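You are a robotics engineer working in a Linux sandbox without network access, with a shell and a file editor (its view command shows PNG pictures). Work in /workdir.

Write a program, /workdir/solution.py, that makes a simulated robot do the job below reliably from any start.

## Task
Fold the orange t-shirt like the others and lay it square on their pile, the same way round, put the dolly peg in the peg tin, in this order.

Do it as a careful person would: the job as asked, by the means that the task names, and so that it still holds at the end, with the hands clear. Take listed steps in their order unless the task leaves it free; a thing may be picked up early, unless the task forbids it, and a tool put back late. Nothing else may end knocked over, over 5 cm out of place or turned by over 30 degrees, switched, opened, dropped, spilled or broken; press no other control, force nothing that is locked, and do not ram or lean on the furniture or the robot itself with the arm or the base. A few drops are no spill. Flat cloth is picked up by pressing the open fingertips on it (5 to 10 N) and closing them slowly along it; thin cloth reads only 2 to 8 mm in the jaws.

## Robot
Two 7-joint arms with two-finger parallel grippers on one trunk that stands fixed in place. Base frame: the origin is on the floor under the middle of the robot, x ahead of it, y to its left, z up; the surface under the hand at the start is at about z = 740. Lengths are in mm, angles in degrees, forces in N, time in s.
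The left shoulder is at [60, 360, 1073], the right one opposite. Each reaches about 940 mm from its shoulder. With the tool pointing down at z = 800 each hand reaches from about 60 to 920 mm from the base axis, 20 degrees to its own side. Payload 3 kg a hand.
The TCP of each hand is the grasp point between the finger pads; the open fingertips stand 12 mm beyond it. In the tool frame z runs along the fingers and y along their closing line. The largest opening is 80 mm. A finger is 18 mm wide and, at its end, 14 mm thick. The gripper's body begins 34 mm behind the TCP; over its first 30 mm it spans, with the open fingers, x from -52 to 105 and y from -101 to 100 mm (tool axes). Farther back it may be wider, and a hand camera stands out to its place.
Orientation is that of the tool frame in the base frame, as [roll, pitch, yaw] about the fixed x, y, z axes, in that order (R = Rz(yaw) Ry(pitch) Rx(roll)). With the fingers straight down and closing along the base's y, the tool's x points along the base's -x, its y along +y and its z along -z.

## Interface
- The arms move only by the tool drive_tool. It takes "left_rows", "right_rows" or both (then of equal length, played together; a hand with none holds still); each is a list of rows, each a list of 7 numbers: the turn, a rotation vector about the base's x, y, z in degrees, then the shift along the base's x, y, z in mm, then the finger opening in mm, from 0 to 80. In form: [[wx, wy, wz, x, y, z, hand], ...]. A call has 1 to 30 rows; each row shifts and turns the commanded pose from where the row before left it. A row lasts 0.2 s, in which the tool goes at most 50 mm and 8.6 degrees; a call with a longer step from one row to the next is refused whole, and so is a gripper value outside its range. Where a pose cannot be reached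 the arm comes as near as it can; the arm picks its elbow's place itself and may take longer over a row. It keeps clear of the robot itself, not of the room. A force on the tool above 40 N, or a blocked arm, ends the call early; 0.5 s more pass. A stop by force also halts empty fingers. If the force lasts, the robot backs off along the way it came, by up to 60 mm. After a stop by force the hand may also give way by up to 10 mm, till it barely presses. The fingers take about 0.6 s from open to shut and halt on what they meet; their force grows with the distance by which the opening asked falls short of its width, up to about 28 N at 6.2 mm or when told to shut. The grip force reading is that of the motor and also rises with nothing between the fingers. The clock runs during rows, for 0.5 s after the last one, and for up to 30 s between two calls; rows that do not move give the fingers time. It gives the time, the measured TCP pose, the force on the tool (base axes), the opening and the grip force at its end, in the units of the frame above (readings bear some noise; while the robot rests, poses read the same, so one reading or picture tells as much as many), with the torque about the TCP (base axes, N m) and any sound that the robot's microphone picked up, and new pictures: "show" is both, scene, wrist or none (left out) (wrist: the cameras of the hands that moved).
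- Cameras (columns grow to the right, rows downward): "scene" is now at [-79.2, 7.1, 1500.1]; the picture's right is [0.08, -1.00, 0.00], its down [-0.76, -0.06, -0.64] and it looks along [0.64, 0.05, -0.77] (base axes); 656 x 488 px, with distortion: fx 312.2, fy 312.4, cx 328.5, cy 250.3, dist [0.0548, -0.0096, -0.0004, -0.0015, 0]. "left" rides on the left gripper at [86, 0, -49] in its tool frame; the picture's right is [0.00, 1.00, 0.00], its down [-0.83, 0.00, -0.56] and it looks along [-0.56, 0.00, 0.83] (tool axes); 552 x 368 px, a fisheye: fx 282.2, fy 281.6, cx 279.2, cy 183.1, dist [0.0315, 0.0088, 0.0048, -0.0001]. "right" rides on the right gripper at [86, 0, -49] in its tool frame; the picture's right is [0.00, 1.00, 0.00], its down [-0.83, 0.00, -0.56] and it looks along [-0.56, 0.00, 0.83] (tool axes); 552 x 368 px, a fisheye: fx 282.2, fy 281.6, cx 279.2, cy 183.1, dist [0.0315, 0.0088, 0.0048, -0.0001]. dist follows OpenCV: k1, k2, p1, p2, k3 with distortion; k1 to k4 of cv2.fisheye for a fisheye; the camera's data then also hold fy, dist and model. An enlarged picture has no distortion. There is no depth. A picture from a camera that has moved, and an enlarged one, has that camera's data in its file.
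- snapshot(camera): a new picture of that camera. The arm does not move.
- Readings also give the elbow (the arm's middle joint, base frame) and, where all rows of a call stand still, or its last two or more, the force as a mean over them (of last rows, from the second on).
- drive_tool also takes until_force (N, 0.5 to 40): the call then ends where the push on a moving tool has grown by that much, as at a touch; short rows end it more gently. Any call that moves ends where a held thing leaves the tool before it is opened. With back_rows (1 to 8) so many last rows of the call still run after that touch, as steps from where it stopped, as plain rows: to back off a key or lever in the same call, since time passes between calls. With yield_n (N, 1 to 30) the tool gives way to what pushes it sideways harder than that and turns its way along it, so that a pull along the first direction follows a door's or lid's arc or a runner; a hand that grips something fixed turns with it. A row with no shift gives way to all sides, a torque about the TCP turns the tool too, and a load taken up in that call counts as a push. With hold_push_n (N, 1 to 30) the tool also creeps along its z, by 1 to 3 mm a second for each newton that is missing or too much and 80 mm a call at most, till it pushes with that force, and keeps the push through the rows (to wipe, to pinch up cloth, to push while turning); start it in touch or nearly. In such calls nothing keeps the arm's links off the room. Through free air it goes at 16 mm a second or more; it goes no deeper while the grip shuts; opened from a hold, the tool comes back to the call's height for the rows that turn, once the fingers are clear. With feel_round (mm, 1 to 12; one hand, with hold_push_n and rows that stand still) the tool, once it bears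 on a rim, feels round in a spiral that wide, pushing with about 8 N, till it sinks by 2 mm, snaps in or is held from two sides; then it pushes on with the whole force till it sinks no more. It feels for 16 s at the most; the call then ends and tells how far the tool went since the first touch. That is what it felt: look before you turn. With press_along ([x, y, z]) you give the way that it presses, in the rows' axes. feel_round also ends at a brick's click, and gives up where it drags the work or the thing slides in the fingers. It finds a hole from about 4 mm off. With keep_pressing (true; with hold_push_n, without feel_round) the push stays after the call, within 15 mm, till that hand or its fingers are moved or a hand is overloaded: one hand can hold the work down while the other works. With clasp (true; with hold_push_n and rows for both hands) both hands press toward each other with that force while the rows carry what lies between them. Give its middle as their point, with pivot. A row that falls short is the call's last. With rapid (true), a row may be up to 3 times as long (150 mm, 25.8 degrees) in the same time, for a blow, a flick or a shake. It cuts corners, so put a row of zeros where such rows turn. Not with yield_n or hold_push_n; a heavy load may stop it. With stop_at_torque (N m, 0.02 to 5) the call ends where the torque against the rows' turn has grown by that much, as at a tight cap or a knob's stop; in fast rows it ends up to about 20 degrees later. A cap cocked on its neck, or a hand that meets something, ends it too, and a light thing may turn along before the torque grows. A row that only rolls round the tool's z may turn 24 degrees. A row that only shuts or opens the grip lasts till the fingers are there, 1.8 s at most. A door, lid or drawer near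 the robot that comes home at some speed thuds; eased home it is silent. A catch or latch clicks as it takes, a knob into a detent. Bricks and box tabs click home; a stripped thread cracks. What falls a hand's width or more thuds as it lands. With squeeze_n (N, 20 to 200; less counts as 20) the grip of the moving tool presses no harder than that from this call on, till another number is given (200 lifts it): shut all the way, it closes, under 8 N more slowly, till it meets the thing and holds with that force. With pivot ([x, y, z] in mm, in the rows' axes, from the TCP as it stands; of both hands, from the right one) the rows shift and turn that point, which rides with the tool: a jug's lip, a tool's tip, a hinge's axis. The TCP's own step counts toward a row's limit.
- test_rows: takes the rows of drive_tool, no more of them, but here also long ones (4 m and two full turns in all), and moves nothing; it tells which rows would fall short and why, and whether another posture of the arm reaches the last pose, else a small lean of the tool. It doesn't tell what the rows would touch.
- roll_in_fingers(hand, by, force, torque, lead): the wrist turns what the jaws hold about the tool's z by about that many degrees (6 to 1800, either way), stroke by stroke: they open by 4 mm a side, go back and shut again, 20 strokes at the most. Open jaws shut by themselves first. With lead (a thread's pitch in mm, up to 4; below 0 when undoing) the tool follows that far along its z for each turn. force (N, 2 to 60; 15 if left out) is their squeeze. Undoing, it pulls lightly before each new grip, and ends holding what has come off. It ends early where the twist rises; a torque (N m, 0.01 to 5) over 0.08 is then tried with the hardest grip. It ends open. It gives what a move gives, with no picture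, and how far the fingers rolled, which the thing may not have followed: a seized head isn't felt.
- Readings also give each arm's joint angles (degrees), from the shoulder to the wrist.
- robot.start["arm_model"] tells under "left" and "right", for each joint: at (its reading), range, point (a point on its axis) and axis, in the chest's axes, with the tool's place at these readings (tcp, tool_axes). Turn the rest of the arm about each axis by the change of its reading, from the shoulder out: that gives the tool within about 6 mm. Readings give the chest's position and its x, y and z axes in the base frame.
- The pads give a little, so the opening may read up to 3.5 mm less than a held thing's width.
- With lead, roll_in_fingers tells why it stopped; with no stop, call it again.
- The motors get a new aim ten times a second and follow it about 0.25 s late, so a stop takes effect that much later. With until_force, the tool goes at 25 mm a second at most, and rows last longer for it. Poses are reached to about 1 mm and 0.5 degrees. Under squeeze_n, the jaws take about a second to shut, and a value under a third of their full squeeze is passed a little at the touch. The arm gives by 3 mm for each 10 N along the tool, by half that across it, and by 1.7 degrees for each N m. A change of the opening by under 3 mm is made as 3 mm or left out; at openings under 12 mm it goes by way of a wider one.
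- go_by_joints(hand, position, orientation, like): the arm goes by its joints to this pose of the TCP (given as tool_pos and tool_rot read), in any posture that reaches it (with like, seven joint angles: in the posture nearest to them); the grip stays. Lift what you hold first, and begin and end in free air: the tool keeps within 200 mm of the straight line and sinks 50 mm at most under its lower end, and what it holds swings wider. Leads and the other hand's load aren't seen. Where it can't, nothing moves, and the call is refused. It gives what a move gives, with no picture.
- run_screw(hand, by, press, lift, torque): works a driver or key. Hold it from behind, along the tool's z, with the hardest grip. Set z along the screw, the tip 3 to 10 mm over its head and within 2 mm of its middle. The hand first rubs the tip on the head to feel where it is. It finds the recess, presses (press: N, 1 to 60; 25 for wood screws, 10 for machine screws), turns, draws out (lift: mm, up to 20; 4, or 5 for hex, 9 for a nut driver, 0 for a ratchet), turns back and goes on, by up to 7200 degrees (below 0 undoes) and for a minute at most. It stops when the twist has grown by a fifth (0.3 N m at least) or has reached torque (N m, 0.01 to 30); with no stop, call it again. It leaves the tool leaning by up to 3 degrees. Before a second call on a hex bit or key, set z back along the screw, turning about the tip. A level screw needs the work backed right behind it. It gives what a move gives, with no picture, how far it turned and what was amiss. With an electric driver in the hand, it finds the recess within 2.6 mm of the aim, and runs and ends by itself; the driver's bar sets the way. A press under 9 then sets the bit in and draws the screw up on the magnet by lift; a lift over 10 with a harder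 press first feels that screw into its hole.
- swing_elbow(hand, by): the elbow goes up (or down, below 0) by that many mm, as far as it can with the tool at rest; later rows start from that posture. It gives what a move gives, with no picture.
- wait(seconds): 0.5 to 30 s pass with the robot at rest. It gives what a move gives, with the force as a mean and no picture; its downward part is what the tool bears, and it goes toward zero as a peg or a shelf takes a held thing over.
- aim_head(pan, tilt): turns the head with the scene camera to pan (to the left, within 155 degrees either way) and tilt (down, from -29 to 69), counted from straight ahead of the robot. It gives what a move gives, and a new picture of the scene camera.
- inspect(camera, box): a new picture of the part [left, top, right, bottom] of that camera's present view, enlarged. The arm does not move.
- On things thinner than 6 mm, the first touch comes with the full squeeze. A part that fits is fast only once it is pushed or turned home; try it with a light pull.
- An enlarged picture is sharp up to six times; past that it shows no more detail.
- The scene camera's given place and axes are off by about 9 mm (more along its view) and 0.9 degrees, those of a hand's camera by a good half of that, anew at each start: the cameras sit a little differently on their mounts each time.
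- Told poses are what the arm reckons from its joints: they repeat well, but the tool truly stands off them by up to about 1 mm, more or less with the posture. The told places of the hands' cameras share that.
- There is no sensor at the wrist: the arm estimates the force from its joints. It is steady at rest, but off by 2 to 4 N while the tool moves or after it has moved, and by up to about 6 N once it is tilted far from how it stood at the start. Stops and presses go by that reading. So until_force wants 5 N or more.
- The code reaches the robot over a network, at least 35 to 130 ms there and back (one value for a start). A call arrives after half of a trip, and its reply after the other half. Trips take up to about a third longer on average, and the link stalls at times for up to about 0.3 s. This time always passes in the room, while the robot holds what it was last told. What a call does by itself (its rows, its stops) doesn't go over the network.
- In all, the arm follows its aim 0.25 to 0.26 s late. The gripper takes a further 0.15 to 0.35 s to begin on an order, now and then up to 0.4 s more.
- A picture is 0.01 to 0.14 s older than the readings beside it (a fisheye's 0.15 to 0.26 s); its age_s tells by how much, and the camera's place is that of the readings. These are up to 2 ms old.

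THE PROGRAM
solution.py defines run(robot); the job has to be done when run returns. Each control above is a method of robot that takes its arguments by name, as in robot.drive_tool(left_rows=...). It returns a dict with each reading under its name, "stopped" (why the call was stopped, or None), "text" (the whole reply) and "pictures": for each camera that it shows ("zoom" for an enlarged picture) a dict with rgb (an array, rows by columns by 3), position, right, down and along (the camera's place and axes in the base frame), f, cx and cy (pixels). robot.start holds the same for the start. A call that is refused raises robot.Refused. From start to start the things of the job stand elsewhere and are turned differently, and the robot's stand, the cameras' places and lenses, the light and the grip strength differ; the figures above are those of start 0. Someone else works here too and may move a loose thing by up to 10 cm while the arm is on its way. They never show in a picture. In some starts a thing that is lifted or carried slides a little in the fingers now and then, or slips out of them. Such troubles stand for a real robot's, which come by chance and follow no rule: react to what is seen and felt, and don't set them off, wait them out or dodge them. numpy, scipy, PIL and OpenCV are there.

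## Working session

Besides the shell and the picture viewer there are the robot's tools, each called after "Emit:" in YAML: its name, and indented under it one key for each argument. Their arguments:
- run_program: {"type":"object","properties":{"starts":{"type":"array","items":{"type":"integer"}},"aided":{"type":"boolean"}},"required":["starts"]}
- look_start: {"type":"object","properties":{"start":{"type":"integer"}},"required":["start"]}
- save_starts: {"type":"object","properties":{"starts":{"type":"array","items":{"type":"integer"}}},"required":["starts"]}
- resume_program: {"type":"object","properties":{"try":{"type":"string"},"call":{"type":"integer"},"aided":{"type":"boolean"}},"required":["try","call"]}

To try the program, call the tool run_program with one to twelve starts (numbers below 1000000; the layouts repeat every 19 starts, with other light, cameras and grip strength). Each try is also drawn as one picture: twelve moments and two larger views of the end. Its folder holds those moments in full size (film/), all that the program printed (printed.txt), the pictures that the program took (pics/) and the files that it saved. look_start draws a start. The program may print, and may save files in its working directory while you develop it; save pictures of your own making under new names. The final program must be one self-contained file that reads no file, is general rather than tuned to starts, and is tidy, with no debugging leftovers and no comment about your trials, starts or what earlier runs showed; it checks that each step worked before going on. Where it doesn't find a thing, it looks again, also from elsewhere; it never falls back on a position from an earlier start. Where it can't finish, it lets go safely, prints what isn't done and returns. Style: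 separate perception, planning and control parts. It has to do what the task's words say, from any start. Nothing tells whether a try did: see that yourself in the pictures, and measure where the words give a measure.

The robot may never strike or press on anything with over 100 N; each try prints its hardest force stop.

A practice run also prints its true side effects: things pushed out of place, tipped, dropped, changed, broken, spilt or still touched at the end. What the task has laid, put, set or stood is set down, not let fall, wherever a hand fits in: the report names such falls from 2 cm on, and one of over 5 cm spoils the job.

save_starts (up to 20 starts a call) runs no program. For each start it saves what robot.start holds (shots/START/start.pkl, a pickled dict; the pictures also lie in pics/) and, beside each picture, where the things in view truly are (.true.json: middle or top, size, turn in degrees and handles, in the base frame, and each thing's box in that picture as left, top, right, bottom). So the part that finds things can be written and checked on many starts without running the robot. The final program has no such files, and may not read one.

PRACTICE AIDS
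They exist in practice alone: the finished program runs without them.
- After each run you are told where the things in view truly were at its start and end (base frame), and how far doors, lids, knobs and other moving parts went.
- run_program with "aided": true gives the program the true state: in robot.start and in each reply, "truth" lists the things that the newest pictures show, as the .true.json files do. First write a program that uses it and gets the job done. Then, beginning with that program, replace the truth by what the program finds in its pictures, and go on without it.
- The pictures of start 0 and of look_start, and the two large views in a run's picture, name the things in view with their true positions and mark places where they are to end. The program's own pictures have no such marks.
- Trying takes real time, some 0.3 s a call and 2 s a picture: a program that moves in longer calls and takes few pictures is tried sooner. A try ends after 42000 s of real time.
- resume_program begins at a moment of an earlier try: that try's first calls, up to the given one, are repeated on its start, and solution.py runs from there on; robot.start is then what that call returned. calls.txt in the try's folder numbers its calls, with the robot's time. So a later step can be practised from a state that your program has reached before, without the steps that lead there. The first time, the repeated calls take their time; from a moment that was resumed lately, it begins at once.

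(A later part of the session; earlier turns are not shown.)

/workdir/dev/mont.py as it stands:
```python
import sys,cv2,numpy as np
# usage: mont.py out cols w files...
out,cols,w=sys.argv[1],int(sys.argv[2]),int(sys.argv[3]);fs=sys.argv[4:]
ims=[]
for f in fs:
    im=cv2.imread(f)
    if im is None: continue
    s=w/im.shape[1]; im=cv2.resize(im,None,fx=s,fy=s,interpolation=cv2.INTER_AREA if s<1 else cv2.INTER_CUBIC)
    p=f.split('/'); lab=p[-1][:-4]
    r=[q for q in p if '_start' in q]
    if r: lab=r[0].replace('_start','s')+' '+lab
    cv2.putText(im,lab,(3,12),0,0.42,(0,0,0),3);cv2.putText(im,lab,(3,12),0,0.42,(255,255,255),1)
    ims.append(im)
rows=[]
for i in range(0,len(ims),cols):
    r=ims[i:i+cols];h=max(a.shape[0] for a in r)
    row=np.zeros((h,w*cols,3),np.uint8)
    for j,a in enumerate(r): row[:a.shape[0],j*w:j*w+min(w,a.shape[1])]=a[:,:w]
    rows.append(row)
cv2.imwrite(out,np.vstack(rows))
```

```bash
cd /workdir && cat src/d1_arms.py src/e1_unfold.py
```

```text
# ======================================================================================
# Control
# ======================================================================================

class Arms:
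    """Moves the hands through poses and works their fingers."""

    def __init__(self, robot):
        self.robot, self.reading = robot, robot.start
        self.jaws = dict.fromkeys(HANDS, OPEN)

    def pose(self, hand):
        point = np.array(self.reading[hand + '_tool_pos'], float)
        axes = Rotation.from_euler('xyz', self.reading[hand + '_tool_rot'], degrees=True).as_matrix()
        up = -axes[:, 2]
        pose = make_pose(point, point[2], 0.0, unit(heading(up)) * heading((up[2], length(up[:2]))))
        pose[3] = within_wrist(hand, point, -heading(tool_axes(pose).T @ axes[:, 0]))
        return pose

    def opening(self, hand):
        return self.reading[hand + '_opening']

    def holds(self, hand):
        return self.jaws[hand] == 0 and self.opening(hand) > 0.6

    def drive(self, steps, **options):
        """Play each hand's steps (turn, shift and opening); a stop that was not asked for is a setback."""
        for first in range(0, len(next(iter(steps.values()))), 30):
            rows = {hand + '_rows': np.array(steps[hand][first:first + 30], float).tolist() for hand in steps}
            try:
                self.reading = self.robot.drive_tool(**rows, **options)
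            except self.robot.Refused as refusal:
                raise Setback(f'a move was refused: {refusal}') from refusal
            if self.reading['stopped']:
                if 'until_force' in options:
                    return
                raise Setback(self.reading['stopped'])

    def follow(self, ways, step=45.0, rest=0, **options):
        """Move the hands together, each through its list of poses."""
        now = {hand: self.pose(hand) for hand in ways}
        steps = {hand: [] for hand in ways}
        for goals in zip(*ways.values()):
            changes = {hand: goal - now[hand] for hand, goal in zip(ways, goals)}
            count = 1 + int(max(max(length(d[:3]) / step, length(d[3:]) / 7.0) for d in changes.values()))
            for hand, _ in itertools.product(ways, range(count)):
                then = now[hand] + changes[hand] / count
                turn = Rotation.from_matrix(tool_axes(then) @ tool_axes(now[hand]).T).as_rotvec(degrees=True)
                steps[hand].append([*turn, *(then - now[hand])[:3], self.jaws[hand]])
                now[hand] = then
        self.drive({hand: steps[hand] + [[0.0] * 6 + [self.jaws[hand]]] * rest for hand in ways}, **options)

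    def carry(self, ways, **options):
        """Follow the ways with something in each hand, and see that it is still there."""
        self.follow({hand: [eased(hand, pose) for pose in way] for hand, way in ways.items()}, **options)
        if not all(map(self.holds, ways)):
            raise Setback('what was held has slipped out of the fingers')

    def parking(self, hand):
        return eased(hand, make_pose((290.0, 620.0 * SIDE[hand]), TABLE + 300, self.pose(hand)[3]))

    def travel(self, goals, **options):
        """Bring empty hands to poses, over all that stands on the table; an idle hand makes way."""
        ways = {}
        for hand in HANDS:
            now, goal = self.pose(hand), goals.get(hand)
            if goal is None:
                goal = self.parking(hand)
                if self.holds(hand) or length((goal - now)[:3]) < 20:
                    continue
            ways[hand] = [at_height(pose, max(pose[2], TRAVEL_Z)) for pose in (now, goal)]
            ways[hand] += [at_height(goal, max(goal[2], min(goal[2] + 18, TRAVEL_Z))), goal]
        if ways:
            self.follow(ways, **options)
        if any(length((self.pose(hand) - goal)[:2]) > 5 for hand, goal in goals.items()):
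            self.follow({hand: [goal] for hand, goal in goals.items()}, **options)

    def pinch(self, pinches, thickness=0.0):
        """Press the open fingers on the cloth and shut them along it."""
        self.jaws.update({hand: pinch.width for hand, pinch in pinches.items()})
        self.travel({hand: at_height(pinch.pose, TABLE + 18 + thickness) for hand, pinch in pinches.items()})
        self.jaws.update(dict.fromkeys(pinches, 0.0))
        self.drive({hand: [[0.0] * 6 + [pinch.width]] * 4
                    + [[0, 0, 0, *pinch.slide / 5, 0, pinch.width * left / 5] for left in (4, 3, 2, 1, 0)]
                    for hand, pinch in pinches.items()}, hold_push_n=7, **SQUEEZE)

    def release(self, directions, width=28.0):
        """Open the fingers a little and draw them off the cloth, each hand in its direction."""
        self.jaws.update(dict.fromkeys(directions, width))
        self.drive({hand: [[0, 0, 0, *(on * unit(direction)), up, width]
                           for on, up in ((0, 0), (12, 4), (12, 20), (0, 45))]
                    for hand, direction in directions.items()})


class Eyes:
    """Takes pictures with the hands' cameras."""

    # Camera places from which the two hands survey the table: x, y to the hand's side, height, yaw, lean.
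    SURVEY = ((330, 280, 400, 40, 0), (430, 300, 480, 0, 24), (500, 500, 520, 90, 24),
              (640, 420, 420, 130, 12), (600, 290, 580, 175, 24))

    def __init__(self, arms):
        self.arms = arms
        self.mounts, self.table_tints = {}, {}

    def survey(self):
        """Look over the whole table from several places; this also tells how the cameras sit."""
        shots = {hand: [] for hand in HANDS}
        self.arms.jaws = dict.fromkeys(HANDS, OPEN)
        for x, y, height, yaw, lean in self.SURVEY:
            self.arms.travel({hand: camera_pose((x, y * side), height, -yaw * side, lean)
                              for hand, side in SIDE.items()}, rest=2, show='wrist')
            for hand in HANDS:
                shots[hand].append((self.arms.reading['pictures'][hand], self.arms.pose(hand)))
        sights = []
        for hand in HANDS:
            self.mounts[hand] = find_mount(shots[hand])
            views = [View(picture, pose, self.mounts[hand]) for picture, pose in shots[hand]]
            if hand not in self.table_tints:
                self.table_tints[hand] = find_table_tint(views)
            sights += [Sight(view, self.table_tints[hand], TableMap.GRID, TABLE) for view in views]
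        return TableMap(sights)

    def look(self, hand, point, radius, z, height=520.0):
        """An enlarged picture of the surroundings of a point, taken from above and laid on the level z."""
        self.arms.jaws[hand] = OPEN
        self.arms.travel({hand: plan_look(hand, point, height, self.arms.pose(hand)[3])})
        pose, mount = self.arms.pose(hand), self.mounts[hand]
        picture = self.arms.robot.inspect(camera=hand, box=picture_box(pose, point, radius))['pictures']['zoom']
        grid = Grid(point - 1.2 * radius, point + 1.2 * radius, 1.0)
        return Sight(View(picture, pose, mount), self.table_tints[hand], grid, z)


class Spreading:
    """Takes the shirt out of its heap and lays it flat, face down, with the collar toward the robot."""

    HANG_Z, HOLD_Z = TABLE + 550.0, TABLE + 480.0

    def __init__(self, arms, eyes, table, finder):
        self.arms, self.eyes, self.table, self.finder = arms, eyes, table, finder
        self.lane = plan_lane(table)

    def look(self):
        sight = self.eyes.look('right', self.lane.to_table((SHIRT_LENGTH / 2, 0)), 320, TABLE + 5)
        self.table.update(sight)
        self.lane = plan_lane(self.table)
        return Cloth(sight)

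    def run(self):
        self.fetch()
        self.take_far_ends(self.look(), self.lane.to_table((400, 40)))
        self.lay_away()
        for _ in range(ROUNDS):
            cloth = self.look()
            lie, misfit = self.finder.fit(cloth, creased=False)
            if misfit > 0.06:
                creased = self.finder.fit(cloth, creased=True)
                lie, misfit = creased if creased[1] < misfit - 0.015 else (lie, misfit)
            if misfit < 0.2 and self.take_edges(free_shoulders(cloth, lie)):
                self.lay_toward()
            elif misfit < 0.2 and self.take_edges(free_hem(cloth, lie)):
                self.lay_away()
            else:
                self.take_far_ends(cloth, self.lane.to_table((SHIRT_LENGTH / 2, 600)))
                self.lay_away()
        raise Setback('the shirt does not come to lie flat')

    def fetch(self):
        """Lift the heap by its top and draw it out along the lane."""
        heaps = blobs(self.table.agreed('orange'), TableMap.GRID, 3000)
        if not heaps:
            raise Setback('the orange shirt is not in sight')
        point = TableMap.GRID.points[heaps[0]].mean(0)
        hand = 'left' if point[1] > 0 else 'right'
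        for z in (TABLE + 55, TABLE + 38, TABLE + 24):
            point = Cloth(self.eyes.look(hand, point, 200, TABLE + 50, height=400)).middle
            pose = eased(hand, make_pose(point, z, 0.0))
            self.arms.jaws[hand] = 40.0
            self.arms.travel({hand: pose})
            self.arms.jaws[hand] = 0.0
            self.arms.follow({hand: [pose]}, rest=1)
            if self.arms.holds(hand):
                break
        yaw = self.lane.angle - 90 * SIDE[hand]
        first = make_pose(self.lane.to_table((-20, 40 * SIDE[hand])), TABLE + 440, yaw)
        last = make_pose(self.lane.to_table((380, 40 * SIDE[hand])), TABLE + 55, yaw)
        self.arms.carry({hand: [at_height(pose, TABLE + 440), first]}, rest=2)
        self.arms.carry({hand: plan_drawing(first, last)})
        self.arms.release({hand: self.lane.angle}, width=60.0)

    def take_tip(self, hand, cloth, away_from):
        for tip in cloth.tips(away_from)[:4]:
            for depth in (28, 40):
                pinch = plan_pinch(hand, tip, depth, self.table, self.arms.pose(hand)[3], swivel=90)
                if pinch:
                    self.arms.pinch({hand: pinch}, thickness=2)
                    if self.arms.holds(hand):
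                        return
        raise Setback('no tip of the shirt could be pinched')

    def take_far_ends(self, cloth, away_from):
        """Hang the shirt from a tip in the right hand, draw it out, and take its other end with the left."""
        self.take_tip('right', cloth, away_from)
        pose = self.arms.pose('right')
        first = make_pose(self.lane.to_table((250, 180)), self.HANG_Z, pose[3])
        last = make_pose(self.lane.to_table((150, -320)), TABLE + 230, pose[3])
        self.arms.carry({'right': [at_height(pose, TABLE + 200), first]}, rest=3)
        self.arms.carry({'right': plan_drawing(first, last)})
        cloth = Cloth(self.eyes.look('left', self.lane.to_table((220, 90)), 240, TABLE + 8, height=420))
        self.take_tip('left', cloth, last[:2])

    def take_edges(self, edges):
        """Pinch two edges of the lying shirt, each with the hand on its side."""
        if not edges:
            return False
        edges = dict(zip(HANDS, sorted(edges, key=lambda edge: -self.lane.from_table(edge.point)[1])))
        for depth in (26, 36, 46):
            pinches = {hand: plan_pinch(hand, edge, depth, self.table, -90 * SIDE[hand], swivel=45)
                       for hand, edge in edges.items() if not self.arms.holds(hand)}
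            if not all(pinches.values()):
                break
            self.arms.pinch(pinches)
            if all(map(self.arms.holds, HANDS)):
                return True
        return False

    def stretch(self, along):
        """Lift the shirt with both hands and pull it taut between them; gives the pair of poses at that span."""
        poses = {hand: self.arms.pose(hand) for hand in HANDS}
        across = (poses['left'] - poses['right'])[:2]
        turn = wrap(self.lane.angle + 90 - heading(across))
        pair = Pair(self.lane, {hand: poses[hand][3] + turn for hand in HANDS}, max(length(across) - 15, 190.0))
        lifted, held = pair.at(max(along, 140), TABLE + 270), pair.at(along, self.HOLD_Z)
        self.arms.carry({hand: [at_height(poses[hand], poses[hand][2] + 70), lifted[hand], held[hand]]
                         for hand in HANDS})
        self.arms.carry({hand: [pose] for hand, pose in pair._replace(span=520).at(along, self.HOLD_Z).items()},
                        step=6, until_force=5)
        return pair._replace(span=length((self.arms.pose('left') - self.arms.pose('right'))[:2]) - 18)

    def lay_away(self):
        """Lay the shirt down while going away from the robot."""
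        pair = self.stretch(40)

        def end_cost(place):
            ends = np.array([pose[:2] for pose in pair.at(place[0], TABLE, place[1]).values()])
            return 0.2 * (abs(place[1]) - place[0]) - min(self.table.clearance(ends).min(), 50)

        places = itertools.product(range(415, 354, -20), range(-40, 41, 10)) if pair.span > 340 else [(415, 0)]
        along, aside = min(places, key=end_cost)
        first, last = pair.at(-20, TABLE + 450, aside), pair.at(along, TABLE + 32, aside)
        self.arms.carry({hand: plan_drawing(first[hand], raised_clear(eased(hand, last[hand]), 28, self.table))
                         for hand in HANDS})
        self.arms.release(dict.fromkeys(HANDS, self.lane.angle))

    def lay_toward(self):
        """Swing the hem far out and lay the shirt down while coming toward the robot."""
        pair = self.stretch(250)
        for along in range(540, 400, -10):
            first = pair.at(along, TABLE + 425)
            if all(in_reach(hand, eased(hand, first[hand])) for hand in HANDS):
                break
        last = pair.at(45, TABLE + 26)
        self.arms.carry({hand: plan_drawing(first[hand], last[hand]) for hand in HANDS})
        self.arms.release(dict.fromkeys(HANDS, self.lane.angle + 180))
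```

```bash
cd /workdir && cat src/e2_fold.py dev/hook.py dev/t2.py dev/mk.sh dev/ed.py dev/rows.py
```

```text
class Folding:
    """Folds the spread shirt to the size of those on the pile: both sides onto its back, then in half."""

    def __init__(self, arms, eyes, table, size):
        self.arms, self.eyes, self.table, self.size = arms, eyes, table, size

    def run(self, cloth, frame):
        middle = frame.to_table((SHIRT_LENGTH / 2, 0))
        for _ in range(4):
            flaps = plan_flaps(cloth, frame, self.size[1] / 2 - 6)
            if not flaps:
                break
            for flap in flaps:
                self.turn_over(flap)
            cloth = Cloth(self.eyes.look('right', middle, 280, TABLE + 7))
        strip = Slab(cloth.outline, frame.angle)
        self.halve(strip)
        middle = strip.frame.to_table((SHIRT_LENGTH / 4, 0))
        cloth = Cloth(self.eyes.look('right', middle, 200, TABLE + 14, height=440))
        return Slab(cloth.outline, frame.angle)

    def turn_over(self, flap):
        for depth in FLAP_DEPTH + np.array([0, 8, 16]):
            yaws = {hand: self.arms.pose(hand)[3] for hand in HANDS}
            hand, pinch, last = plan_flap_hand(flap, depth, self.table, yaws)
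            self.arms.pinch({hand: pinch}, thickness=2)
            if self.arms.holds(hand):
                self.arms.carry({hand: plan_arch(self.arms.pose(hand), last, flap.arch)})
                self.arms.release({hand: flap.edge.inward}, width=25.0)
                return
        raise Setback('a side of the shirt could not be pinched')

    def halve(self, strip):
        """Carry the shoulders over to the hem with both hands."""
        frame = strip.frame
        along, across = frame.from_table(strip.outline).T
        collar = along.min()
        shoulders, hem = across[np.abs(along - collar - 50) < 15], across[along > along.max() - 60]
        places = {hand: (shoulders.min() + shoulders.max()) / 2 + 74 * side for hand, side in SIDE.items()}
        for depth in (42, 48, 54):
            self.arms.pinch({hand: make_pinch(hand, frame.to_table((collar + depth, places[hand])), frame.angle,
                                              -90 * side, 10 * side, tilt=3.5)
                             for hand, side in SIDE.items() if not self.arms.holds(hand)}, thickness=3)
            if all(map(self.arms.holds, HANDS)):
                break
        ways = {}
        for hand, side in SIDE.items():
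            first = self.arms.pose(hand)
            held_at = frame.from_table(first[:2])[0] - collar
            end = frame.to_table((collar + 2 * self.size[0] - held_at, (hem.min() + hem.max()) / 2 + 74 * side))
            shift = make_pose(end, first[2], first[3], first[4:]) - first
            ways[hand] = [at_height(first + share * shift, TABLE + z) for share, z in
                          ((0.07, 70), (0.25, 140), (0.51, 180), (0.77, 140), (0.96, 75), (1.0, 38))]
        self.arms.carry(ways)
        self.arms.release(dict.fromkeys(HANDS, frame.angle), width=25.0)


class Stacking:
    """Slides the folded shirt beside the pile and draws it up onto the pile by its edge."""

    GAP = 100.0

    def __init__(self, arms, eyes, table):
        self.arms, self.eyes, self.table = arms, eyes, table
        outline = find_blob(table.agreed('green') & table.top, TableMap.GRID, (15e3, 9e4), 'the pile of shirts')
        self.hand = 'left' if outline[:, 1].mean() > 0 else 'right'
        self.pile = self.look_at_pile(outline.mean(0))

    def look_at_pile(self, point):
        sight = self.eyes.look(self.hand, point, 220, PILE_TOP - 4, height=440)
        return Slab(find_blob(sight.green, sight.grid, (25e3, 7e4), 'the pile of shirts')).collar_first()

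    def look_at_shirt(self, frame, floor):
        return Slab(Cloth(self.eyes.look(self.hand, frame.origin, 200, floor + 14, height=440)).outline, frame.angle)

    def run(self, package):
        self.pile = self.look_at_pile(self.pile.frame.origin)
        frame = self.pile.frame
        side = np.sign(frame.from_table(package.frame.origin)[1])
        beside = Frame(frame.to_table((0, side * ((self.pile.size[1] + package.size[1]) / 2 + self.GAP))), frame.angle)
        for _ in range(4):
            off = beside.from_table(package.frame.origin)
            if np.all(np.abs(off) < (8, 20)) and abs(wrap(package.frame.angle - frame.angle)) < 2:
                break
            package = self.look_at_shirt(self.slide(package.frame, beside), TABLE)
        self.draw_up(package, side)
        return self.look_at_shirt(frame, PILE_TOP)

    def slide(self, now, goal):
        """Press the open fingers on the folded shirt and push it over the table; gives where it should then lie."""
        hand, turn = self.hand, np.clip(wrap(goal.angle - now.angle), -100, 100)
        middle = (yaw_middle(hand, now.origin) + yaw_middle(hand, goal.origin) - turn) / 2
        yaw = middle + wrap(now.angle + 90 - middle, 180)
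        self.arms.jaws[hand] = OPEN
        self.arms.travel({hand: eased(hand, make_pose(now.origin, TABLE + 26, yaw))})
        self.arms.drive({hand: [[0.0] * 6 + [OPEN]] * 3}, hold_push_n=5)
        last = make_pose(goal.origin, self.arms.pose(hand)[2], yaw + turn)
        self.arms.follow({hand: [last]}, step=25, hold_push_n=5)
        return Frame(goal.origin, now.angle + turn)

    def draw_up(self, package, side):
        hand, frame = self.hand, package.frame
        spot = frame.to_table((0, -side * (package.size[1] / 2 - 36)))
        closing = frame.angle + 90 * side
        flip = min((-90, 90), key=lambda flip: abs(wrap(closing + flip - yaw_middle(hand, spot))))
        self.arms.pinch({hand: make_pinch(hand, spot, closing, flip, 0, width=52.0, tilt=5.0)}, thickness=6)
        first = self.arms.pose(hand)
        end = self.pile.frame.to_table(frame.from_table(first[:2]) - (0, 13 * side))
        yaw = first[3] + wrap(self.pile.frame.angle - frame.angle)
        way = length(first[:2] - end)
        self.arms.carry({hand: [make_pose(end + (first[:2] - end) * left / way, PILE_TOP + z, yaw) for left, z in
                                ((way + 10, 28), (way - 5, 68), (130, 68), (90, 58), (12, 58), (0, 30))]}, step=30)
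        self.arms.release({hand: closing + 180}, width=35.0)


class PegPutting:
    """Puts the dolly peg in its tin."""

    def __init__(self, arms, eyes, table):
        self.arms, self.eyes, self.table = arms, eyes, table

    def look(self, point, z):
        return self.eyes.look('left' if point[1] > 0 else 'right', point, 170, z, height=340)

    def run(self):
        grid = TableMap.GRID
        tin = Slab(find_blob(self.table.agreed('yellow') & self.table.top, grid, (6e3, 4e4), 'the peg tin')).frame
        peg = find_peg(self.table.agreed('wood') & self.table.top, self.table.agreed('bare'), grid)
        for _ in range(5):
            sight = self.look(tin.origin, TIN_RIM)
            tin = Slab(find_blob(sight.yellow, sight.grid, (6e3, 4e4), 'the peg tin')).frame
            sight = sight.on_level(TIN_FLOOR + PEG_WIDTH / 2)
            inside = find_peg(sight.wood, sight.yellow, sight.grid)
            if inside and np.all(np.abs(tin.from_table(inside.origin)) < (25, 45)):
                return
            if peg:
                sight = self.look(peg.origin, TABLE + PEG_WIDTH / 2)
                peg = find_peg(sight.wood, sight.bare, sight.grid)
            if not peg:
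                raise Setback('the dolly peg is not in sight')
            self.table.update(sight)
            self.table.leave_out(peg.to_table([(-70, -28), (70, -28), (70, 28), (-70, 28)]))
            hand, take, put = plan_peg_move(peg, tin, self.table)
            if self.take(hand, take):
                self.put(hand, take, put)
                peg = Frame(put[:2], put[3])
        raise Setback('the dolly peg does not come to lie in its tin')

    def take(self, hand, pose):
        self.arms.jaws[hand] = PEG_OPENING
        self.arms.travel({hand: pose})
        self.arms.jaws[hand] = 0.0
        self.arms.drive({hand: [[0.0] * 7]})
        return self.arms.opening(hand) > PEG_WIDTH / 2

    def put(self, hand, first, last):
        """Carry the peg low, rising only over what is in the way, and set it down."""
        way = []
        for pose in np.linspace(first, last, 14):
            ends = pose[:2] + np.outer((-1, 0, 1), PEG_LENGTH / 2 * unit(pose[3]))
            at_goal = length(pose[:2] - last[:2]) < 170
            blocked = self.table.clearance(ends).min() < 15 and not at_goal
            way.append(at_height(pose, pose[2] + (THING_HEIGHT + 10 if blocked else 38)))
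        self.arms.carry({hand: [*way, at_height(last, last[2] + 12)]})
        self.arms.follow({hand: [last]}, step=6, until_force=6)
        self.arms.jaws[hand] = PEG_WIDTH + 14
        self.arms.drive({hand: [[0, 0, 0, 0, 0, up, self.arms.jaws[hand]] for up in (0, 0, 20, 45)]})


# ---- dev hooks
import pickle, time, traceback
LOG = open('log.txt', 'w'); T0 = time.time(); PICS = []
np.set_printoptions(precision=1, suppress=True, linewidth=200)
def log(*a):
    print(*a, file=LOG, flush=True)
def R(x):
    return np.round(np.asarray(x, float)).astype(int).tolist()
_drive = Arms.drive
def drive(self, steps, **o):
    try:
        _drive(self, steps, **o)
    finally:
        r = self.reading
        who = [f.name for f in traceback.extract_stack()[-7:-1] if f.name not in ('follow', 'run', '<module>', 'wrapped')][-3:]
        log('t=%.0f/%.0f' % (r['t'], time.time() - T0), '.'.join(who), *['%s%s f%s w%.1f g%.0f' % (h[0], R(self.pose(h)), R(r[h + '_contact_force']), r[h + '_opening'], r[h + '_gripper_force']) for h in steps], (r['stopped'] or '')[:110])
Arms.drive = drive
_follow = Arms.follow
def follow(self, ways, **o):
    _follow(self, ways, **o)
    for h, w in ways.items():
        e = self.pose(h) - w[-1]
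        if np.abs(e).max() > 5 and 'until_force' not in o: log('  SHORT', h, R(e), R(self.reading[h + '_joint angles']))
Arms.follow = follow
class Spy:
    def __init__(self, robot): self._r = robot; self.truth = None; self.n = 0
    def __getattr__(self, k):
        f = getattr(self._r, k)
        if k in ('start', 'Refused'): return f
        def wrapped(**kw):
            r = f(**kw); self.n += 1
            if k == 'inspect': self.truth = r.get('truth')
            return r
        return wrapped
def flush():
    if PICS:
        s, im = PICS[-1]
        cv2.imwrite('o%02d.jpg' % len(PICS), im.transpose(1, 0, 2)[::-1, ::-1, ::-1])
def draw(points, colour, closed=True):
    s, im = PICS[-1]
    if len(points): cv2.polylines(im, [np.round(s.grid.cells(points)).astype(np.int32)], closed, colour, 2)
    flush()
_look = Eyes.look
def look(self, hand, point, radius, z, **k):
    s = _look(self, hand, point, radius, z, **k)
    PICS.append((s, s.rgb.copy())); flush()
    t = [t for t in self.arms.robot.truth or [] if 'orange' in t['name']]
    pickle.dump(dict(view=vars(s.view), tint=s.table_tint, point=point, radius=radius, z=z, truth=self.arms.robot.truth), open('o%02d.pkl' % len(PICS), 'wb'))
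    log('LOOK', len(PICS), 'call', self.arms.robot.n, *([R(t[0]['own_corners']), R(t[0]['neck']), t[0]['lies_open'], t[0]['top_z']] if t else []))
    if t:
        for p, c in zip(t[0]['own_corners'] + [t[0]['neck']], ((0, 0, 255), (0, 255, 255), (255, 0, 255), (255, 255, 255), (0, 0, 0))):
            draw(np.array(p[:2]) + 5 * unit(np.arange(0, 360, 45)).T, c)
    return s
Eyes.look = look
_fit = LieFinder.fit
def fit(self, cloth, creased):
    lie, m = _fit(self, cloth, creased)
    log('  FIT', creased, np.array(lie), '%.2f %.2f misfit %.3f' % (lie.scale_x, lie.scale_y, m), 'area', cloth.area, 'print', cloth.print_shows)
    if creased or m < .15:
        for l in lie.layers(SHIRT): draw(l, (255, 255, 0) if creased else (255, 255, 255))
    return lie, m
LieFinder.fit = fit
_pinch = Arms.pinch
def pinch(self, pinches, **k):
    for p in pinches.values():
        d = p.slide / length(p.slide) * p.width / 2
        draw([p.pose[:2] - d, p.pose[:2] + d], (0, 255, 0))
    _pinch(self, pinches, **k)
Arms.pinch = pinch
_survey = Eyes.survey
def survey(self):
    t = _survey(self)
    log('MOUNTS', {h: np.round(m, 3).tolist() for h, m in self.mounts.items()}, {h: np.round(m.astype(float), 3).tolist() for h, m in self.table_tints.items()})
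    pickle.dump([(vars(s.view), s.table_tint) for s in t.sights], open('survey.pkl', 'wb'))
    return t
Eyes.survey = survey
_lane = plan_lane
def plan_lane(table):
    l = _lane(table); log('  LANE', R(l.origin), l.angle)
    im = np.dstack([table.top * 120, table.things * 255, table.GRID.fill(l.to_table(SHIRT * (-1, 1) + (435, 0))) * 255]).astype(np.uint8)
    cv2.imwrite('map.png', im.transpose(1, 0, 2)[::-1, ::-1])
    return l
def resumed(robot, run):
    import re, ast
    arms = Arms(Spy(robot)); eyes = Eyes(arms)
    arms.jaws = {h: 0.0 if arms.opening(h) < 15 else arms.opening(h) if arms.opening(h) < 75 else OPEN for h in HANDS}
    eyes.mounts = {h: np.array(v) for h, v in run[0].items()}; eyes.table_tints = {h: np.array(v) for h, v in run[1].items()}
    return arms, eyes
CAL0 = ({'left': [-1.911, 5.806, -4.221, -0.223, -0.076, -0.145], 'right': [0.136, -3.942, 0.506, 0.248, 0.16, -0.056]}, {'left': [-0.312, 0.044], 'right': [-0.232, 0.036]})
_slab = Slab.__init__
def slab(self, outline, about=None):
    _slab(self, outline, about)
    log('  SLAB', R(self.frame.origin), '%.1f' % self.frame.angle, R(self.size), '%.3f' % self.fullness)
    if PICS: draw(self.frame.to_table(self.size / 2 * np.array([(1, 1), (1, -1), (-1, -1), (-1, 1)])), (255, 255, 255))
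Slab.__init__ = slab
_flaps = plan_flaps
def plan_flaps(cloth, frame, half):
    f = _flaps(cloth, frame, half)
    draw(frame.to_table([(0, half), (430, half), (430, -half), (0, -half)]), (0, 255, 255))
    for x in f: draw(x.target + 3 * unit(np.arange(0, 360, 45)).T, (0, 255, 0))
    a, o = frame.from_table(cloth.outline).T
    log('  SIDES', [R([o[np.abs(a - s) < 8].max(initial=0), o[np.abs(a - s) < 8].min(initial=0)]) for s in (40, 120, 200, 300, 380)], R(a.max()))
    return f
SQUEEZE = {}
_collar = find_collar
def find_collar(outline, rough):
    f, m = _collar(outline, rough); log('  COLLAR', R(f.origin), R(f.angle), '%.1f' % m)
    draw(f.to_table(COLLAR), (0, 255, 255), False)
    return f, m
ROUNDS = 2
def run(robot):
    arms = Arms(Spy(robot)); eyes = Eyes(arms)
    SQUEEZE.update(squeeze_n=40)
    try:
        table = eyes.survey()
        S = Spreading(arms, eyes, table, LieFinder())
        S.run()
    except Setback as e:
        print('setback', e); log(traceback.format_exc())
        c = S.look(); collar_of(c, S.finder.fit(c, False)[0])
cd /workdir; cat src/*.py dev/hook.py $1 > solution.py; python -m py_compile solution.py; date
def sub(p,a,b):
    p='/workdir/'+p; s=open(p).read(); assert s.count(a)==1,(p,a,s.count(a)); open(p,'w').write(s.replace(a,b))
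def between(p,a,b,new):
    p='/workdir/'+p; s=open(p).read(); i=s.index(a); j=s.index(b,i) if b else len(s); open(p,'w').write(s[:i]+new+s[j:])
import sys,glob,cv2,numpy as np
# rows.py run width first last [starts]
run,w,a,b=sys.argv[1],int(sys.argv[2]),int(sys.argv[3]),int(sys.argv[4])
ds=sorted(glob.glob(f'runs/{run}_*'),key=lambda s:int(s.split('start')[1]))
if sys.argv[5:]: ds=[f'runs/{run}_start{s}' for s in sys.argv[5:]]
rows=[]
for d in ds:
    fs=sorted(glob.glob(d+'/o*.jpg')); fs=fs[a-1:b] if a>0 else fs[a:]
    row=np.zeros((w,w*(b-a+1 if a>0 else -a),3),np.uint8)
    for j,f in enumerate(fs):
        im=cv2.imread(f); n=len(im)//12; im=cv2.resize(im[n:-n,n:-n],(w,w),interpolation=cv2.INTER_AREA)
        lab=d.split('start')[1]+':'+f[-6:-4]
        cv2.putText(im,lab,(3,12),0,0.42,(0,0,0),3);cv2.putText(im,lab,(3,12),0,0.42,(255,255,255),1)
        row[:,j*w:j*w+w]=im
    rows.append(row)
cv2.imwrite('pics/a.png',np.vstack(rows))
```

```bash
cd /workdir; ls runs | tr '\n' ' '; cat runs/026_start16/log.txt | cut -c1-260
```

```text
002_start1 003_start0 004_start0 004_start13 004_start17 004_start9 005_start0 006_start0 007_start0 008_start0 009_start0 010_start0 011_start0 012_start0 013_start0 014_start0 015_start0 016_start0 017_start0 018_start0 019_start10 019_start11 019_start13 019_start15 019_start16 019_start17 019_start2 019_start3 019_start4 019_start6 019_start8 019_start9 020_start0 020_start10 020_start15 020_start2 020_start3 020_start4 020_start8 020_start9 021_start15 021_start4 022_start15 022_start4 023_start0 024_start0 025_start0 025_start1 025_start10 025_start13 025_start16 025_start3 025_start6 025_start9 026_start0 026_start1 026_start10 026_start13 026_start16 026_start3 026_start9 t=3/3 survey.survey.travel l[396, 224, 1090, -40, 0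, 0] f[-2, -1, 0] w80.0 g0 r[396, -225, 1091, 40, 0, 0] f[0, 0, -1] w80.0 g0 
t=6/5 survey.survey.travel l[488, 300, 1140, 0, 24, 0] f[-1, 1, -1] w80.0 g0 r[488, -300, 1141, 0, 24, 0] f[2, 0, 0] w80.0 g0 
t=10/9 survey.survey.travel l[499, 442, 1181, -90, 0, -24] f[-3, -1, 1] w80.0 g0 r[500, -442, 1180, 90, 0, 24] f[1, 2, 0] w80.0 g0 
t=13/11 survey.survey.travel l[593, 363, 1094, -130, -8, -9] f[-2, 0, 0] w80.0 g0 r[593, -363, 1094, 130, -8, 9] f[0, 0, 1] w80.0 g0 
t=16/13 survey.survey.travel l[542, 286, 1240, -175, -24, -2] f[-2, -2, 0] w80.0 g0 r[542, -284, 1240, 175, -24, 2] f[0, -1, -2] w80.0 g0 
MOUNTS {'left': [-3.618, 6.993, -2.184, 0.553, 0.887, 0.056], 'right': [-4.248, 0.694, 5.407, 0.072, 0.292, -0.447]} {'left': [-0.213, 0.025], 'right': [-0.223, 0.033]}
  LANE [290, -300] 12.0
t=22/21 look.look.travel l[378, 107, 1060, -180, -24, 0] f[0, -1, -1] w80.0 g0 r[290, -620, 1040, 141, 0, 0] f[0, -1, -1] w80.0 g0 
LOOK 1 call 7 [[434, 137, 746], [413, 121, 746], [419, 25, 745], [406, 219, 745]] [487, 142, 745] 0.25 818.0
t=29/28 fetch.travel l[442, 109, 794, 0, 0, 0] f[-1, 0, 1] w40.0 g0 
t=31/42 fetch l[443, 109, 796, 0, 0, 0] f[-2, 0, -1] w3.9 g11 
t=36/76 fetch.carry l[262, -264, 1179, -78, 0, 0] f[-1, -1, 0] w3.2 g26 
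t=40/103 fetch.carry l[653, -183, 795, -78, -4, 4] f[-2, 0, -1] w3.2 g26 
t=42/115 _run_code.fetch.release l[676, -177, 864, -78, -4, 4] f[0, 0, 0] w59.8 g0 
t=48/118 look.look.travel l[290, 621, 1040, -78, 0, 0] f[-1, -1, 0] w59.8 g0 r[462, -212, 1181, 135, -17, 17] f[1, -1, -1] w80.0 g0 
LOOK 2 call 14 [[531, -176, 746], [461, -163, 742], [384, -209, 741], [529, -188, 741]] [520, -293, 742] 0.32 800.0
  LANE [290, -320] 15.0
t=53/124 pinch.pinch.travel r[385, -202, 759, 52, -1, 1] f[1, 0, 0] w40.0 g0 
t=55/140 take_tip.pinch.pinch r[398, -212, 754, 52, -1, 1] f[-2, 0, 7] w2.6 g26 
t=59/163 take_far_ends.carry r[486, -82, 1287, 52, 0, 0] f[0, 0, -2] w2.6 g25 
t=64/186 take_far_ends.carry r[516, -591, 970, 52, 0, 0] f[2, 0, 0] w2.6 g26 
t=69/211 look.look.travel l[450, -228, 1080, -120, -12, -21] f[-1, 1, 0] w79.8 g0 
LOOK 3 call 20 [[484, -172, 750], [444, -396, 754], [512, -596, 957], [483, -286, 741]] [414, -516, 756] 0.4 971.0
t=73/228 pinch.pinch.travel l[486, -183, 760, -166, 0, 2] f[-1, 0, 0] w39.8 g0 
t=76/244 take_tip.pinch.pinch l[491, -200, 754, -166, -1, 2] f[-1, 2, 7] w2.6 g25 
t=79/267 lay_away.stretch.carry l[279, -126, 1216, -155, 0, 0] f[-1, -1, 0] w2.6 g25 r[378, -491, 1219, 63, 0, 0] f[-2, 0, -3] w2.5 g26 
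t=82/289 lay_away.stretch.carry l[261, -60, 1219, -155, 0, 0] f[0, -5, 0] w2.6 g26 r[396, -561, 1221, 63, 0, 0] f[0, 2, 0] w2.6 g26 
t=88/322 lay_away.carry l[624, 31, 772, -155, 0, 0] f[-1, -2, 0] w2.6 g25 r[755, -455, 773, 63, 0, 0] f[-1, -2, -1] w2.6 g26 
t=90/335 _run_code.lay_away.release l[648, 37, 841, -155, 0, 0] f[0, -1, 1] w27.6 g0 r[778, -448, 840, 63, 0, 0] f[1, -1, 0] w27.6 g0 
t=95/338 look.look.travel l[289, 620, 1041, -141, 0, 0] f[0, -1, 0] w27.6 g0 r[530, -213, 1180, 60, 12, 21] f[0, 1, -2] w79.9 g0 
LOOK 4 call 28 [[643, 33, 761], [519, -225, 753], [765, -453, 759], [400, -171, 743]] [541, -385, 742] 0.65 779.0
  LANE [290, -320] 15.0
  FIT False [ 651.2 -440.9  109.3    0.9    0.8    0.  1000. ] 0.91 0.82 misfit 0.395 area 94832.0 print False
  FIT True [ 791.4  -49.1  231.1    1.     1.   140.8 -116.5] 0.98 0.99 misfit 0.043 area 94832.0 print False
  COLLAR [535, -393] 53 2.9
t=103/345 pinch.pinch.travel l[458, -256, 864, -41, -1, -1] f[0, -1, 0] w39.6 g0 r[640, -423, 855, 113, -1, 0] f[1, 0, -2] w39.9 g0 
  SHORT left [-8, 41, 106, -5, 0, 0] [-96, -54, 142, 77, 33, 60, 0]
  SHORT right [1, 0, 97, 0, 0, 0] [-8, 24, 2, 121, 0, 33, -119]
t=105/346 pinch.pinch.travel l[462, -276, 813, -39, -1, -1] f[0, -1, 0] w39.6 g0 r[640, -425, 790, 113, -1, -1] f[2, 0, -2] w39.9 g0 
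  SHORT left [-4, 21, 55, -2, 0, 0] [-97, -64, 142, 69, 38, 60, 2]
  SHORT right [1, -1, 32, 0, 0, 0] [6, 33, -12, 120, 15, 28, -130]
t=107/347 take_edges.pinch.pinch l[471, -262, 804, -39, -1, -1] f[-2, -1, 0] w0.0 g19 r[655, -417, 777, 113, -1, -1] f[1, 0, -2] w0.0 g18 
t=110/348 pinch.pinch.travel l[471, -262, 855, -39, -1, -1] f[0, -1, 0] w40.0 g0 r[652, -419, 854, 118, -1, -1] f[1, -1, 0] w40.0 g0 
  SHORT left [-1, 27, 97, -2, 0, 0] [-96, -59, 139, 72, 38, 62, 1]
  SHORT right [4, 2, 96, -10, 0, 0] [-7, 26, 2, 119, 0, 35, -125]
t=111/349 pinch.pinch.travel l[472, -274, 814, -38, -1, -1] f[-1, 0, 0] w40.0 g0 r[650, -420, 790, 125, -1, -1] f[0, 0, 1] w40.0 g0 
  SHORT left [0, 15, 56, -1, 0, 0] [-98, -65, 140, 67, 39, 62, 3]
  SHORT right [2, 0, 32, -3, 0, 0] [-20, 34, 14, 117, -14, 29, -122]
t=113/351 take_edges.pinch.pinch l[481, -261, 803, -38, -1, -1] f[-2, -2, 0] w0.0 g21 r[663, -410, 775, 125, -1, -1] f[-1, 0, -1] w0.0 g20 
t=116/354 pinch.pinch.travel l[477, -280, 758, -37, -1, -1] f[-1, -1, 0] w40.0 g0 r[654, -412, 759, 128, -1, -1] f[2, -1, -1] w40.0 g0 
t=118/370 take_edges.pinch.pinch l[487, -268, 754, -37, -1, -1] f[-2, -4, 7] w3.7 g7 r[668, -402, 755, 128, -1, -1] f[-3, 1, 10] w3.7 g26 
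t=121/394 lay_toward.stretch.carry l[504, -152, 1218, -75, 0, -1] f[0, -1, -1] w3.5 g6 r[558, -357, 1216, 90, 0, 0] f[1, 0, -2] w3.6 g26 
t=123/404 lay_toward.stretch.carry l[501, -139, 1217, -75, 0, -1] f[-1, -3, 0] w3.5 g7 r[562, -370, 1216, 90, 0, 0] f[0, 3, -3] w3.6 g26 stopped in row 4 (right hand): the force on the tool changed by as much as was asked; the commanded pose now l
t=129/448 lay_toward.carry l[304, -201, 767, -75, 0, 0] f[-1, -1, 1] w3.5 g6 r[360, -415, 766, 90, 0, 0] f[1, 1, 0] w3.6 g26 
t=131/458 _run_code.lay_toward.release l[281, -207, 835, -75, 0, 0] f[-1, 0, -2] w28.5 g0 r[338, -421, 799, 90, 0, 0] f[1, -1, -1] w27.6 g0 
t=132/459 look.look.travel l[281, -207, 846, -75, 0, 0] f[-1, 0, 0] w28.5 g0 r[337, -421, 800, 90, 0, 0] f[2, 1, -1] w80.0 g0 
  SHORT left [-9, -827, -194, 0, 0, 0] [-71, -38, 138, 112, 37, 44, -31]
  SHORT right [-163, -216, -381, 0, 0, -24] [-56, 3, 35, 174, -29, 4, -83]
t=133/460 look.look.travel r[337, -421, 800, 90, 0, 0] f[2, 1, -1] w80.0 g0 
  SHORT right [-163, -216, -381, 0, 0, -24] [-56, 3, 35, 174, -29, 4, -83]
LOOK 5 call 43 [[634, -46, 746], [720, -346, 750], [428, -484, 743], [339, -140, 741]] [292, -320, 742] 0.89 768.0
  LANE [290, -320] 15.0
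  FIT False [ 286.8  -80.5  293.2    1.     0.7    0.  1000. ] 0.99 0.66 misfit 1.039 area 58736.0 print False
  FIT True [390.2 -35.6 284.4   1.    0.9  90.6  -0.2] 1.03 0.93 misfit 0.451 area 58736.0 print False
t=136/464 pinch.pinch.travel l[281, -207, 850, -75, 0, 0] f[-1, -1, -1] w28.5 g0 r[337, -421, 800, 90, 0, 0] f[2, 1, -1] w40.0 g0 
  SHORT left [-9, -827, -190, 0, 0, 0] [-71, -38, 137, 113, 37, 44, -30]
  SHORT right [-67, 70, 40, -62, 27, -12] [-56, 3, 35, 174, -29, 4, -83]
t=137/465 pinch.pinch.travel r[337, -421, 800, 90, 0, 0] f[2, 1, -1] w40.0 g0 
  SHORT right [-67, 70, 40, -62, 27, -12] [-56, 3, 35, 174, -29, 4, -83]
t=138/465 take_tip.pinch.pinch r[337, -421, 798, 90, 0, 0] f[2, -1, -2] w40.0 g0 
t=139/466 take_far_ends.carry r[337, -421, 799, 90, 0, 0] f[1, -1, -2] w0.0 g21 
  SHORT right [-147, -340, -491, 0, 0, 0] [-55, 4, 33, 174, -31, 4, -81]
Traceback (most recent call last):
  File "solution.py", line 1303, in run
    S.run()
    ~~~~~^^
  File "solution.py", line 915, in run
    self.take_far_ends(cloth, self.lane.to_table((SHIRT_LENGTH / 2, 600)))
    ~~~~~~~~~~~~~~~~~~^^^^^^^^^^^^^^^^^^^^^^^^^^^^^^^^^^^^^^^^^^^^^^^^^^^^
  File "solution.py", line 958, in take_far_ends
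    self.arms.carry({'right': [at_height(pose, TABLE + 200), first]}, rest=3)
    ~~~~~~~~~~~~~~~^^^^^^^^^^^^^^^^^^^^^^^^^^^^^^^^^^^^^^^^^^^^^^^^^^^^^^^^^^
  File "solution.py", line 808, in carry
    raise Setback('what was held has slipped out of the fingers')
<run_path>.Setback: what was held has slipped out of the fingers

t=141/467 look.look.travel l[281, -207, 853, -75, 0, 0] f[0, 0, -2] w28.5 g0 r[337, -421, 799, 90, 0, 0] f[1, -1, -2] w80.0 g0 
  SHORT left [-9, -827, -187, 0, 0, 0] [-70, -37, 137, 113, 36, 44, -30]
  SHORT right [-163, -216, -381, 0, 0, -24] [-55, 4, 33, 174, -31, 4, -81]
t=142/467 look.look.travel r[337, -421, 799, 90, 0, 0] f[1, -1, -2] w80.0 g0 
  SHORT right [-163, -216, -381, 0, 0, -24] [-55, 4, 33, 174, -31, 4, -81]
LOOK 6 call 50 [[634, -46, 746], [720, -346, 750], [428, -484, 743], [339, -140, 741]] [292, -320, 742] 0.89 768.0
  LANE [290, -320] 15.0
  FIT False [ 381.5  -71.7  273.2    1.     0.7    0.  1000. ] 0.97 0.69 misfit 1.042 area 58944.0 print False
  COLLAR [445, -481] 109 10.1
```

```bash
cd /workdir && python - <<'E'
import pickle,glob,numpy as np
np.set_printoptions(precision=2,suppress=True)
s=pickle.load(open(sorted(glob.glob('shots/*/start.pkl'))[0],'rb'))
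print(s.keys())
for h in ('left','right'):
    print(h)
    m=s['arm_model'][h]
    for k,v in m.items():
        if isinstance(v,list) and isinstance(v[0],dict):
            for x in v: print('  ',x)
        else: print(k,v)
E
cat runs/026_start1/log.txt | tail -30 | cut -c1-260; ls runs/026_start1; tail -20 runs/026_start1/calls.txt | cut -c1-400
```

```text
dict_keys(['stopped', 'text', 't', 'left_tool_pos', 'left_tool_rot', 'left_contact_force', 'left_ft_torque', 'left_opening', 'left_gripper_force', 'left_joint angles', 'left_elbow', 'right_tool_pos', 'right_tool_rot', 'right_contact_force', 'right_ft_torque', 'right_opening', 'right_gripper_force', 'right_joint angles', 'right_elbow', 'chest position', 'chest axes', 'head pan, tilt', 'pictures', 'arm_model'])
left
at [-8.04, -32.84, 0.45, 153.84, 0.3, 59.01, -7.82]
range [[-164.0, 164.0], [-99.0, 99.0], [-164.0, 164.0], [6.0, 174.0], [-164.0, 164.0], [-33.0, 179.0], [-209.0, 119.0]]
point [[60.0, 360.0, 0.0], [60.0, 360.0, 0.0], [-109.7, 336.0, 265.5], [-41.0, 345.1, 310.2], [327.3, 395.2, 183.2], [327.3, 395.2, 183.2], [414.5, 407.1, 76.2]]
axis [[0.0, 0.0, -1.0], [-0.1398, 0.9902, 0.0], [0.537, 0.0758, -0.8402], [-0.1333, 0.9911, 0.0043], [-0.8492, -0.1164, 0.515], [-0.1359, 0.9907, -0.0002], [0.0001, 0.0002, 1.0]]
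slides [False, False, False, False, False, False, False]
tcp [414.5, 407.1, -23.8]
tool_axes [[-1.0, 0.0001, 0.0001], [0.0001, 1.0, -0.0002], [-0.0001, -0.0002, -1.0]]
right
at [32.33, -16.12, 8.45, 131.69, 2.58, 64.29, 39.3]
range [[-164.0, 164.0], [-99.0, 99.0], [-164.0, 164.0], [6.0, 174.0], [-164.0, 164.0], [-33.0, 179.0], [-209.0, 119.0]]
point [[60.0, -360.0, 0.0], [60.0, -360.0, 0.0], [-14.2, -406.9, 303.6], [45.6, -354.8, 326.2], [338.5, -110.0, 233.9], [338.5, -110.0, 233.9], [406.6, -54.2, 126.9]]
axis [[0.0, 0.0, 1.0], [-0.5348, 0.845, 0.0], [-0.2347, -0.1485, 0.9607], [-0.6482, 0.7603, -0.0408], [0.697, 0.571, -0.4338], [-0.6338, 0.7735, -0.0002], [0.0001, -0.0001, -1.0]]
slides [False, False, False, False, False, False, False]
tcp [406.6, -54.2, 26.9]
tool_axes [[-1.0, -0.0004, -0.0001], [-0.0004, 1.0, -0.0001], [0.0001, -0.0001, -1.0]]
  SHORT right [85, -62, -435, 43, -1, -1] [-12, 39, 19, 111, -20, 32, -127]
t=108/383 lay_toward.stretch.carry l[487, -120, 847, -40, -1, -1] f[2, -3, 0] w2.7 g19 r[666, -301, 855, 139, 0, -1] f[-4, 3, -2] w3.7 g27 stopped in row 16 (right hand): the force on the tool changed by as much as was asked; the commanded pose now 
t=114/430 lay_toward.carry l[332, -64, 764, -76, 0, 0] f[2, 0, 0] w2.7 g19 r[395, -294, 766, 104, 0, 0] f[-2, 2, -1] w3.7 g26 
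t=117/440 _run_code.lay_toward.release l[310, -71, 834, -76, 0, 0] f[1, 0, -1] w27.5 g0 r[372, -301, 835, 104, 0, 0] f[-1, 1, -2] w27.5 g0 
t=122/442 look.look.travel l[289, 621, 1041, -77, 0, 0] f[0, 0, 0] w27.5 g0 r[515, -76, 1180, 105, -6, 23] f[-2, 0, 0] w79.9 g0 
LOOK 5 call 37 [[698, 64, 752], [755, -235, 750], [434, -318, 741], [359, 66, 742]] [328, -192, 742] 0.91 770.0
  LANE [320, -190] 15.0
  FIT False [ 729.2  -85.1  191.9    1.     1.     0.  1000. ] 0.97 0.98 misfit 0.034 area 135699.0 print False
  COLLAR [321, -196] 14 2.4
t=132/453 pinch.pinch.travel l[326, -77, 758, -76, -1, 0] f[0, 0, 0] w39.4 g0 r[383, -296, 758, 104, -3, 6] f[-1, 0, 0] w40.1 g0 
t=134/464 take_edges.pinch.pinch l[340, -74, 754, -76, -1, 0] f[-2, 0, 7] w8.5 g4 r[399, -292, 755, 104, -3, 6] f[-3, -2, 8] w6.8 g4 
t=138/486 lay_toward.stretch.carry l[536, -23, 1216, -76, 0, 0] f[-1, -1, -1] w2.7 g17 r[588, -228, 1218, 104, 0, 0] f[-1, 1, -1] w3.7 g26 
t=140/495 lay_toward.stretch.carry l[528, 3, 1218, -76, 0, 0] f[2, -5, -1] w2.7 g17 r[595, -251, 1218, 104, 0, 0] f[-1, 4, -1] w3.7 g26 stopped in row 6 (left hand): the force on the tool changed by as much as was asked; the commanded pose now li
t=143/511 lay_toward.carry l[765, 57, 1173, -76, -16, 6] f[1, -2, -1] w2.7 g18 r[833, -182, 1174, 104, -23, -5] f[-1, 2, -1] w3.7 g26 
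  SHORT left [433, 117, 407, 0, -16, 6] [164, -61, -91, 60, -71, 88, -30]
  SHORT right [438, 115, 408, 0, -23, -5] [-9, 36, 34, 64, -24, 62, -81]
t=145/523 _run_code.lay_toward.release l[741, 52, 1217, -76, -16, 6] f[1, -1, -1] w27.5 g0 r[810, -189, 1242, 104, -23, -5] f[-2, -1, 0] w27.5 g0 
Traceback (most recent call last):
  File "solution.py", line 1303, in run
    S.run()
    ~~~~~^^
  File "solution.py", line 917, in run
    raise Setback('the shirt does not come to lie flat')
<run_path>.Setback: the shirt does not come to lie flat

t=151/526 look.look.travel l[291, 621, 1040, -76, 0, 0] f[0, 0, 0] w27.5 g0 r[515, -76, 1179, 105, -6, 23] f[-2, -2, -2] w79.9 g0 
LOOK 6 call 45 [[817, 3, 743], [903, -191, 745], [872, -261, 760], [857, 26, 755]] [749, -140, 742] 0.22 835.0
  LANE [330, -180] 12.0
  FIT False [ 837.8   42.   269.9    0.7    0.5    0.  1000. ] 0.73 0.55 misfit 1.383 area 34230.0 print False
  COLLAR [853, -264] 98 8.5
calls.txt
film
film.png
log.txt
map.png
o01.jpg
o01.pkl
o02.jpg
o02.pkl
o03.jpg
o03.pkl
o04.jpg
o04.pkl
o05.jpg
o05.pkl
o06.jpg
o06.pkl
pics
printed.txt
solution.py
survey.pkl
26 87.2 s drive_tool
27 91.1 s drive_tool
28 91.2 s inspect
29 98.0 s drive_tool
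30 99.1 s drive_tool
31 101.5 s drive_tool
32 103.2 s drive_tool
33 107.7 s drive_tool
34 114.4 s drive_tool
35 117.0 s drive_tool
36 121.9 s drive_tool
37 121.9 s inspect
38 131.7 s drive_tool
39 134.1 s drive_tool
40 138.3 s drive_tool
41 140.3 s drive_tool
42 143.0 s drive_tool
43 145.1 s drive_tool
44 151.2 s drive_tool
45 151.2 s inspect
```

```bash
cd /workdir && ls runs/026_start16/film; grep -n "forearm\|blocked" runs/026_start*/log.txt | cut -c1-330; grep -c SHORT runs/026_start*/log.txt; python dev/mont.py pics/a.png 2 700 runs/026_start16/film/*0[89]*.png runs/026_start16/film/*1[01]*.png 2>&1 | tail -2
```

```text
00_0s.png
01_13s.png
02_29s.png
03_42s.png
04_53s.png
05_69s.png
06_75s.png
07_88s.png
08_103s.png
09_116s.png
10_131s.png
11_142s.png
runs/026_start13/log.txt:53:t=135/457 take_edges.pinch.pinch l[328, 32, 786, -92, -1, 0] f[-1, 1, 0] w0.0 g33 r[324, -201, 784, 87, -1, 0] f[-1, 1, -1] w0.0 g33 stopped in row 9 (right hand): the arm was blocked (forearm on the other arm); the commanded pose is now the m
runs/026_start13/log.txt:79:<run_path>.Setback: stopped in row 9 (right hand): the arm was blocked (forearm on the other arm); the commanded pose is now the measured one
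runs/026_start0/log.txt:0
runs/026_start1/log.txt:6
runs/026_start10/log.txt:2
runs/026_start13/log.txt:4
runs/026_start16/log.txt:18
runs/026_start3/log.txt:13
runs/026_start9/log.txt:2
```

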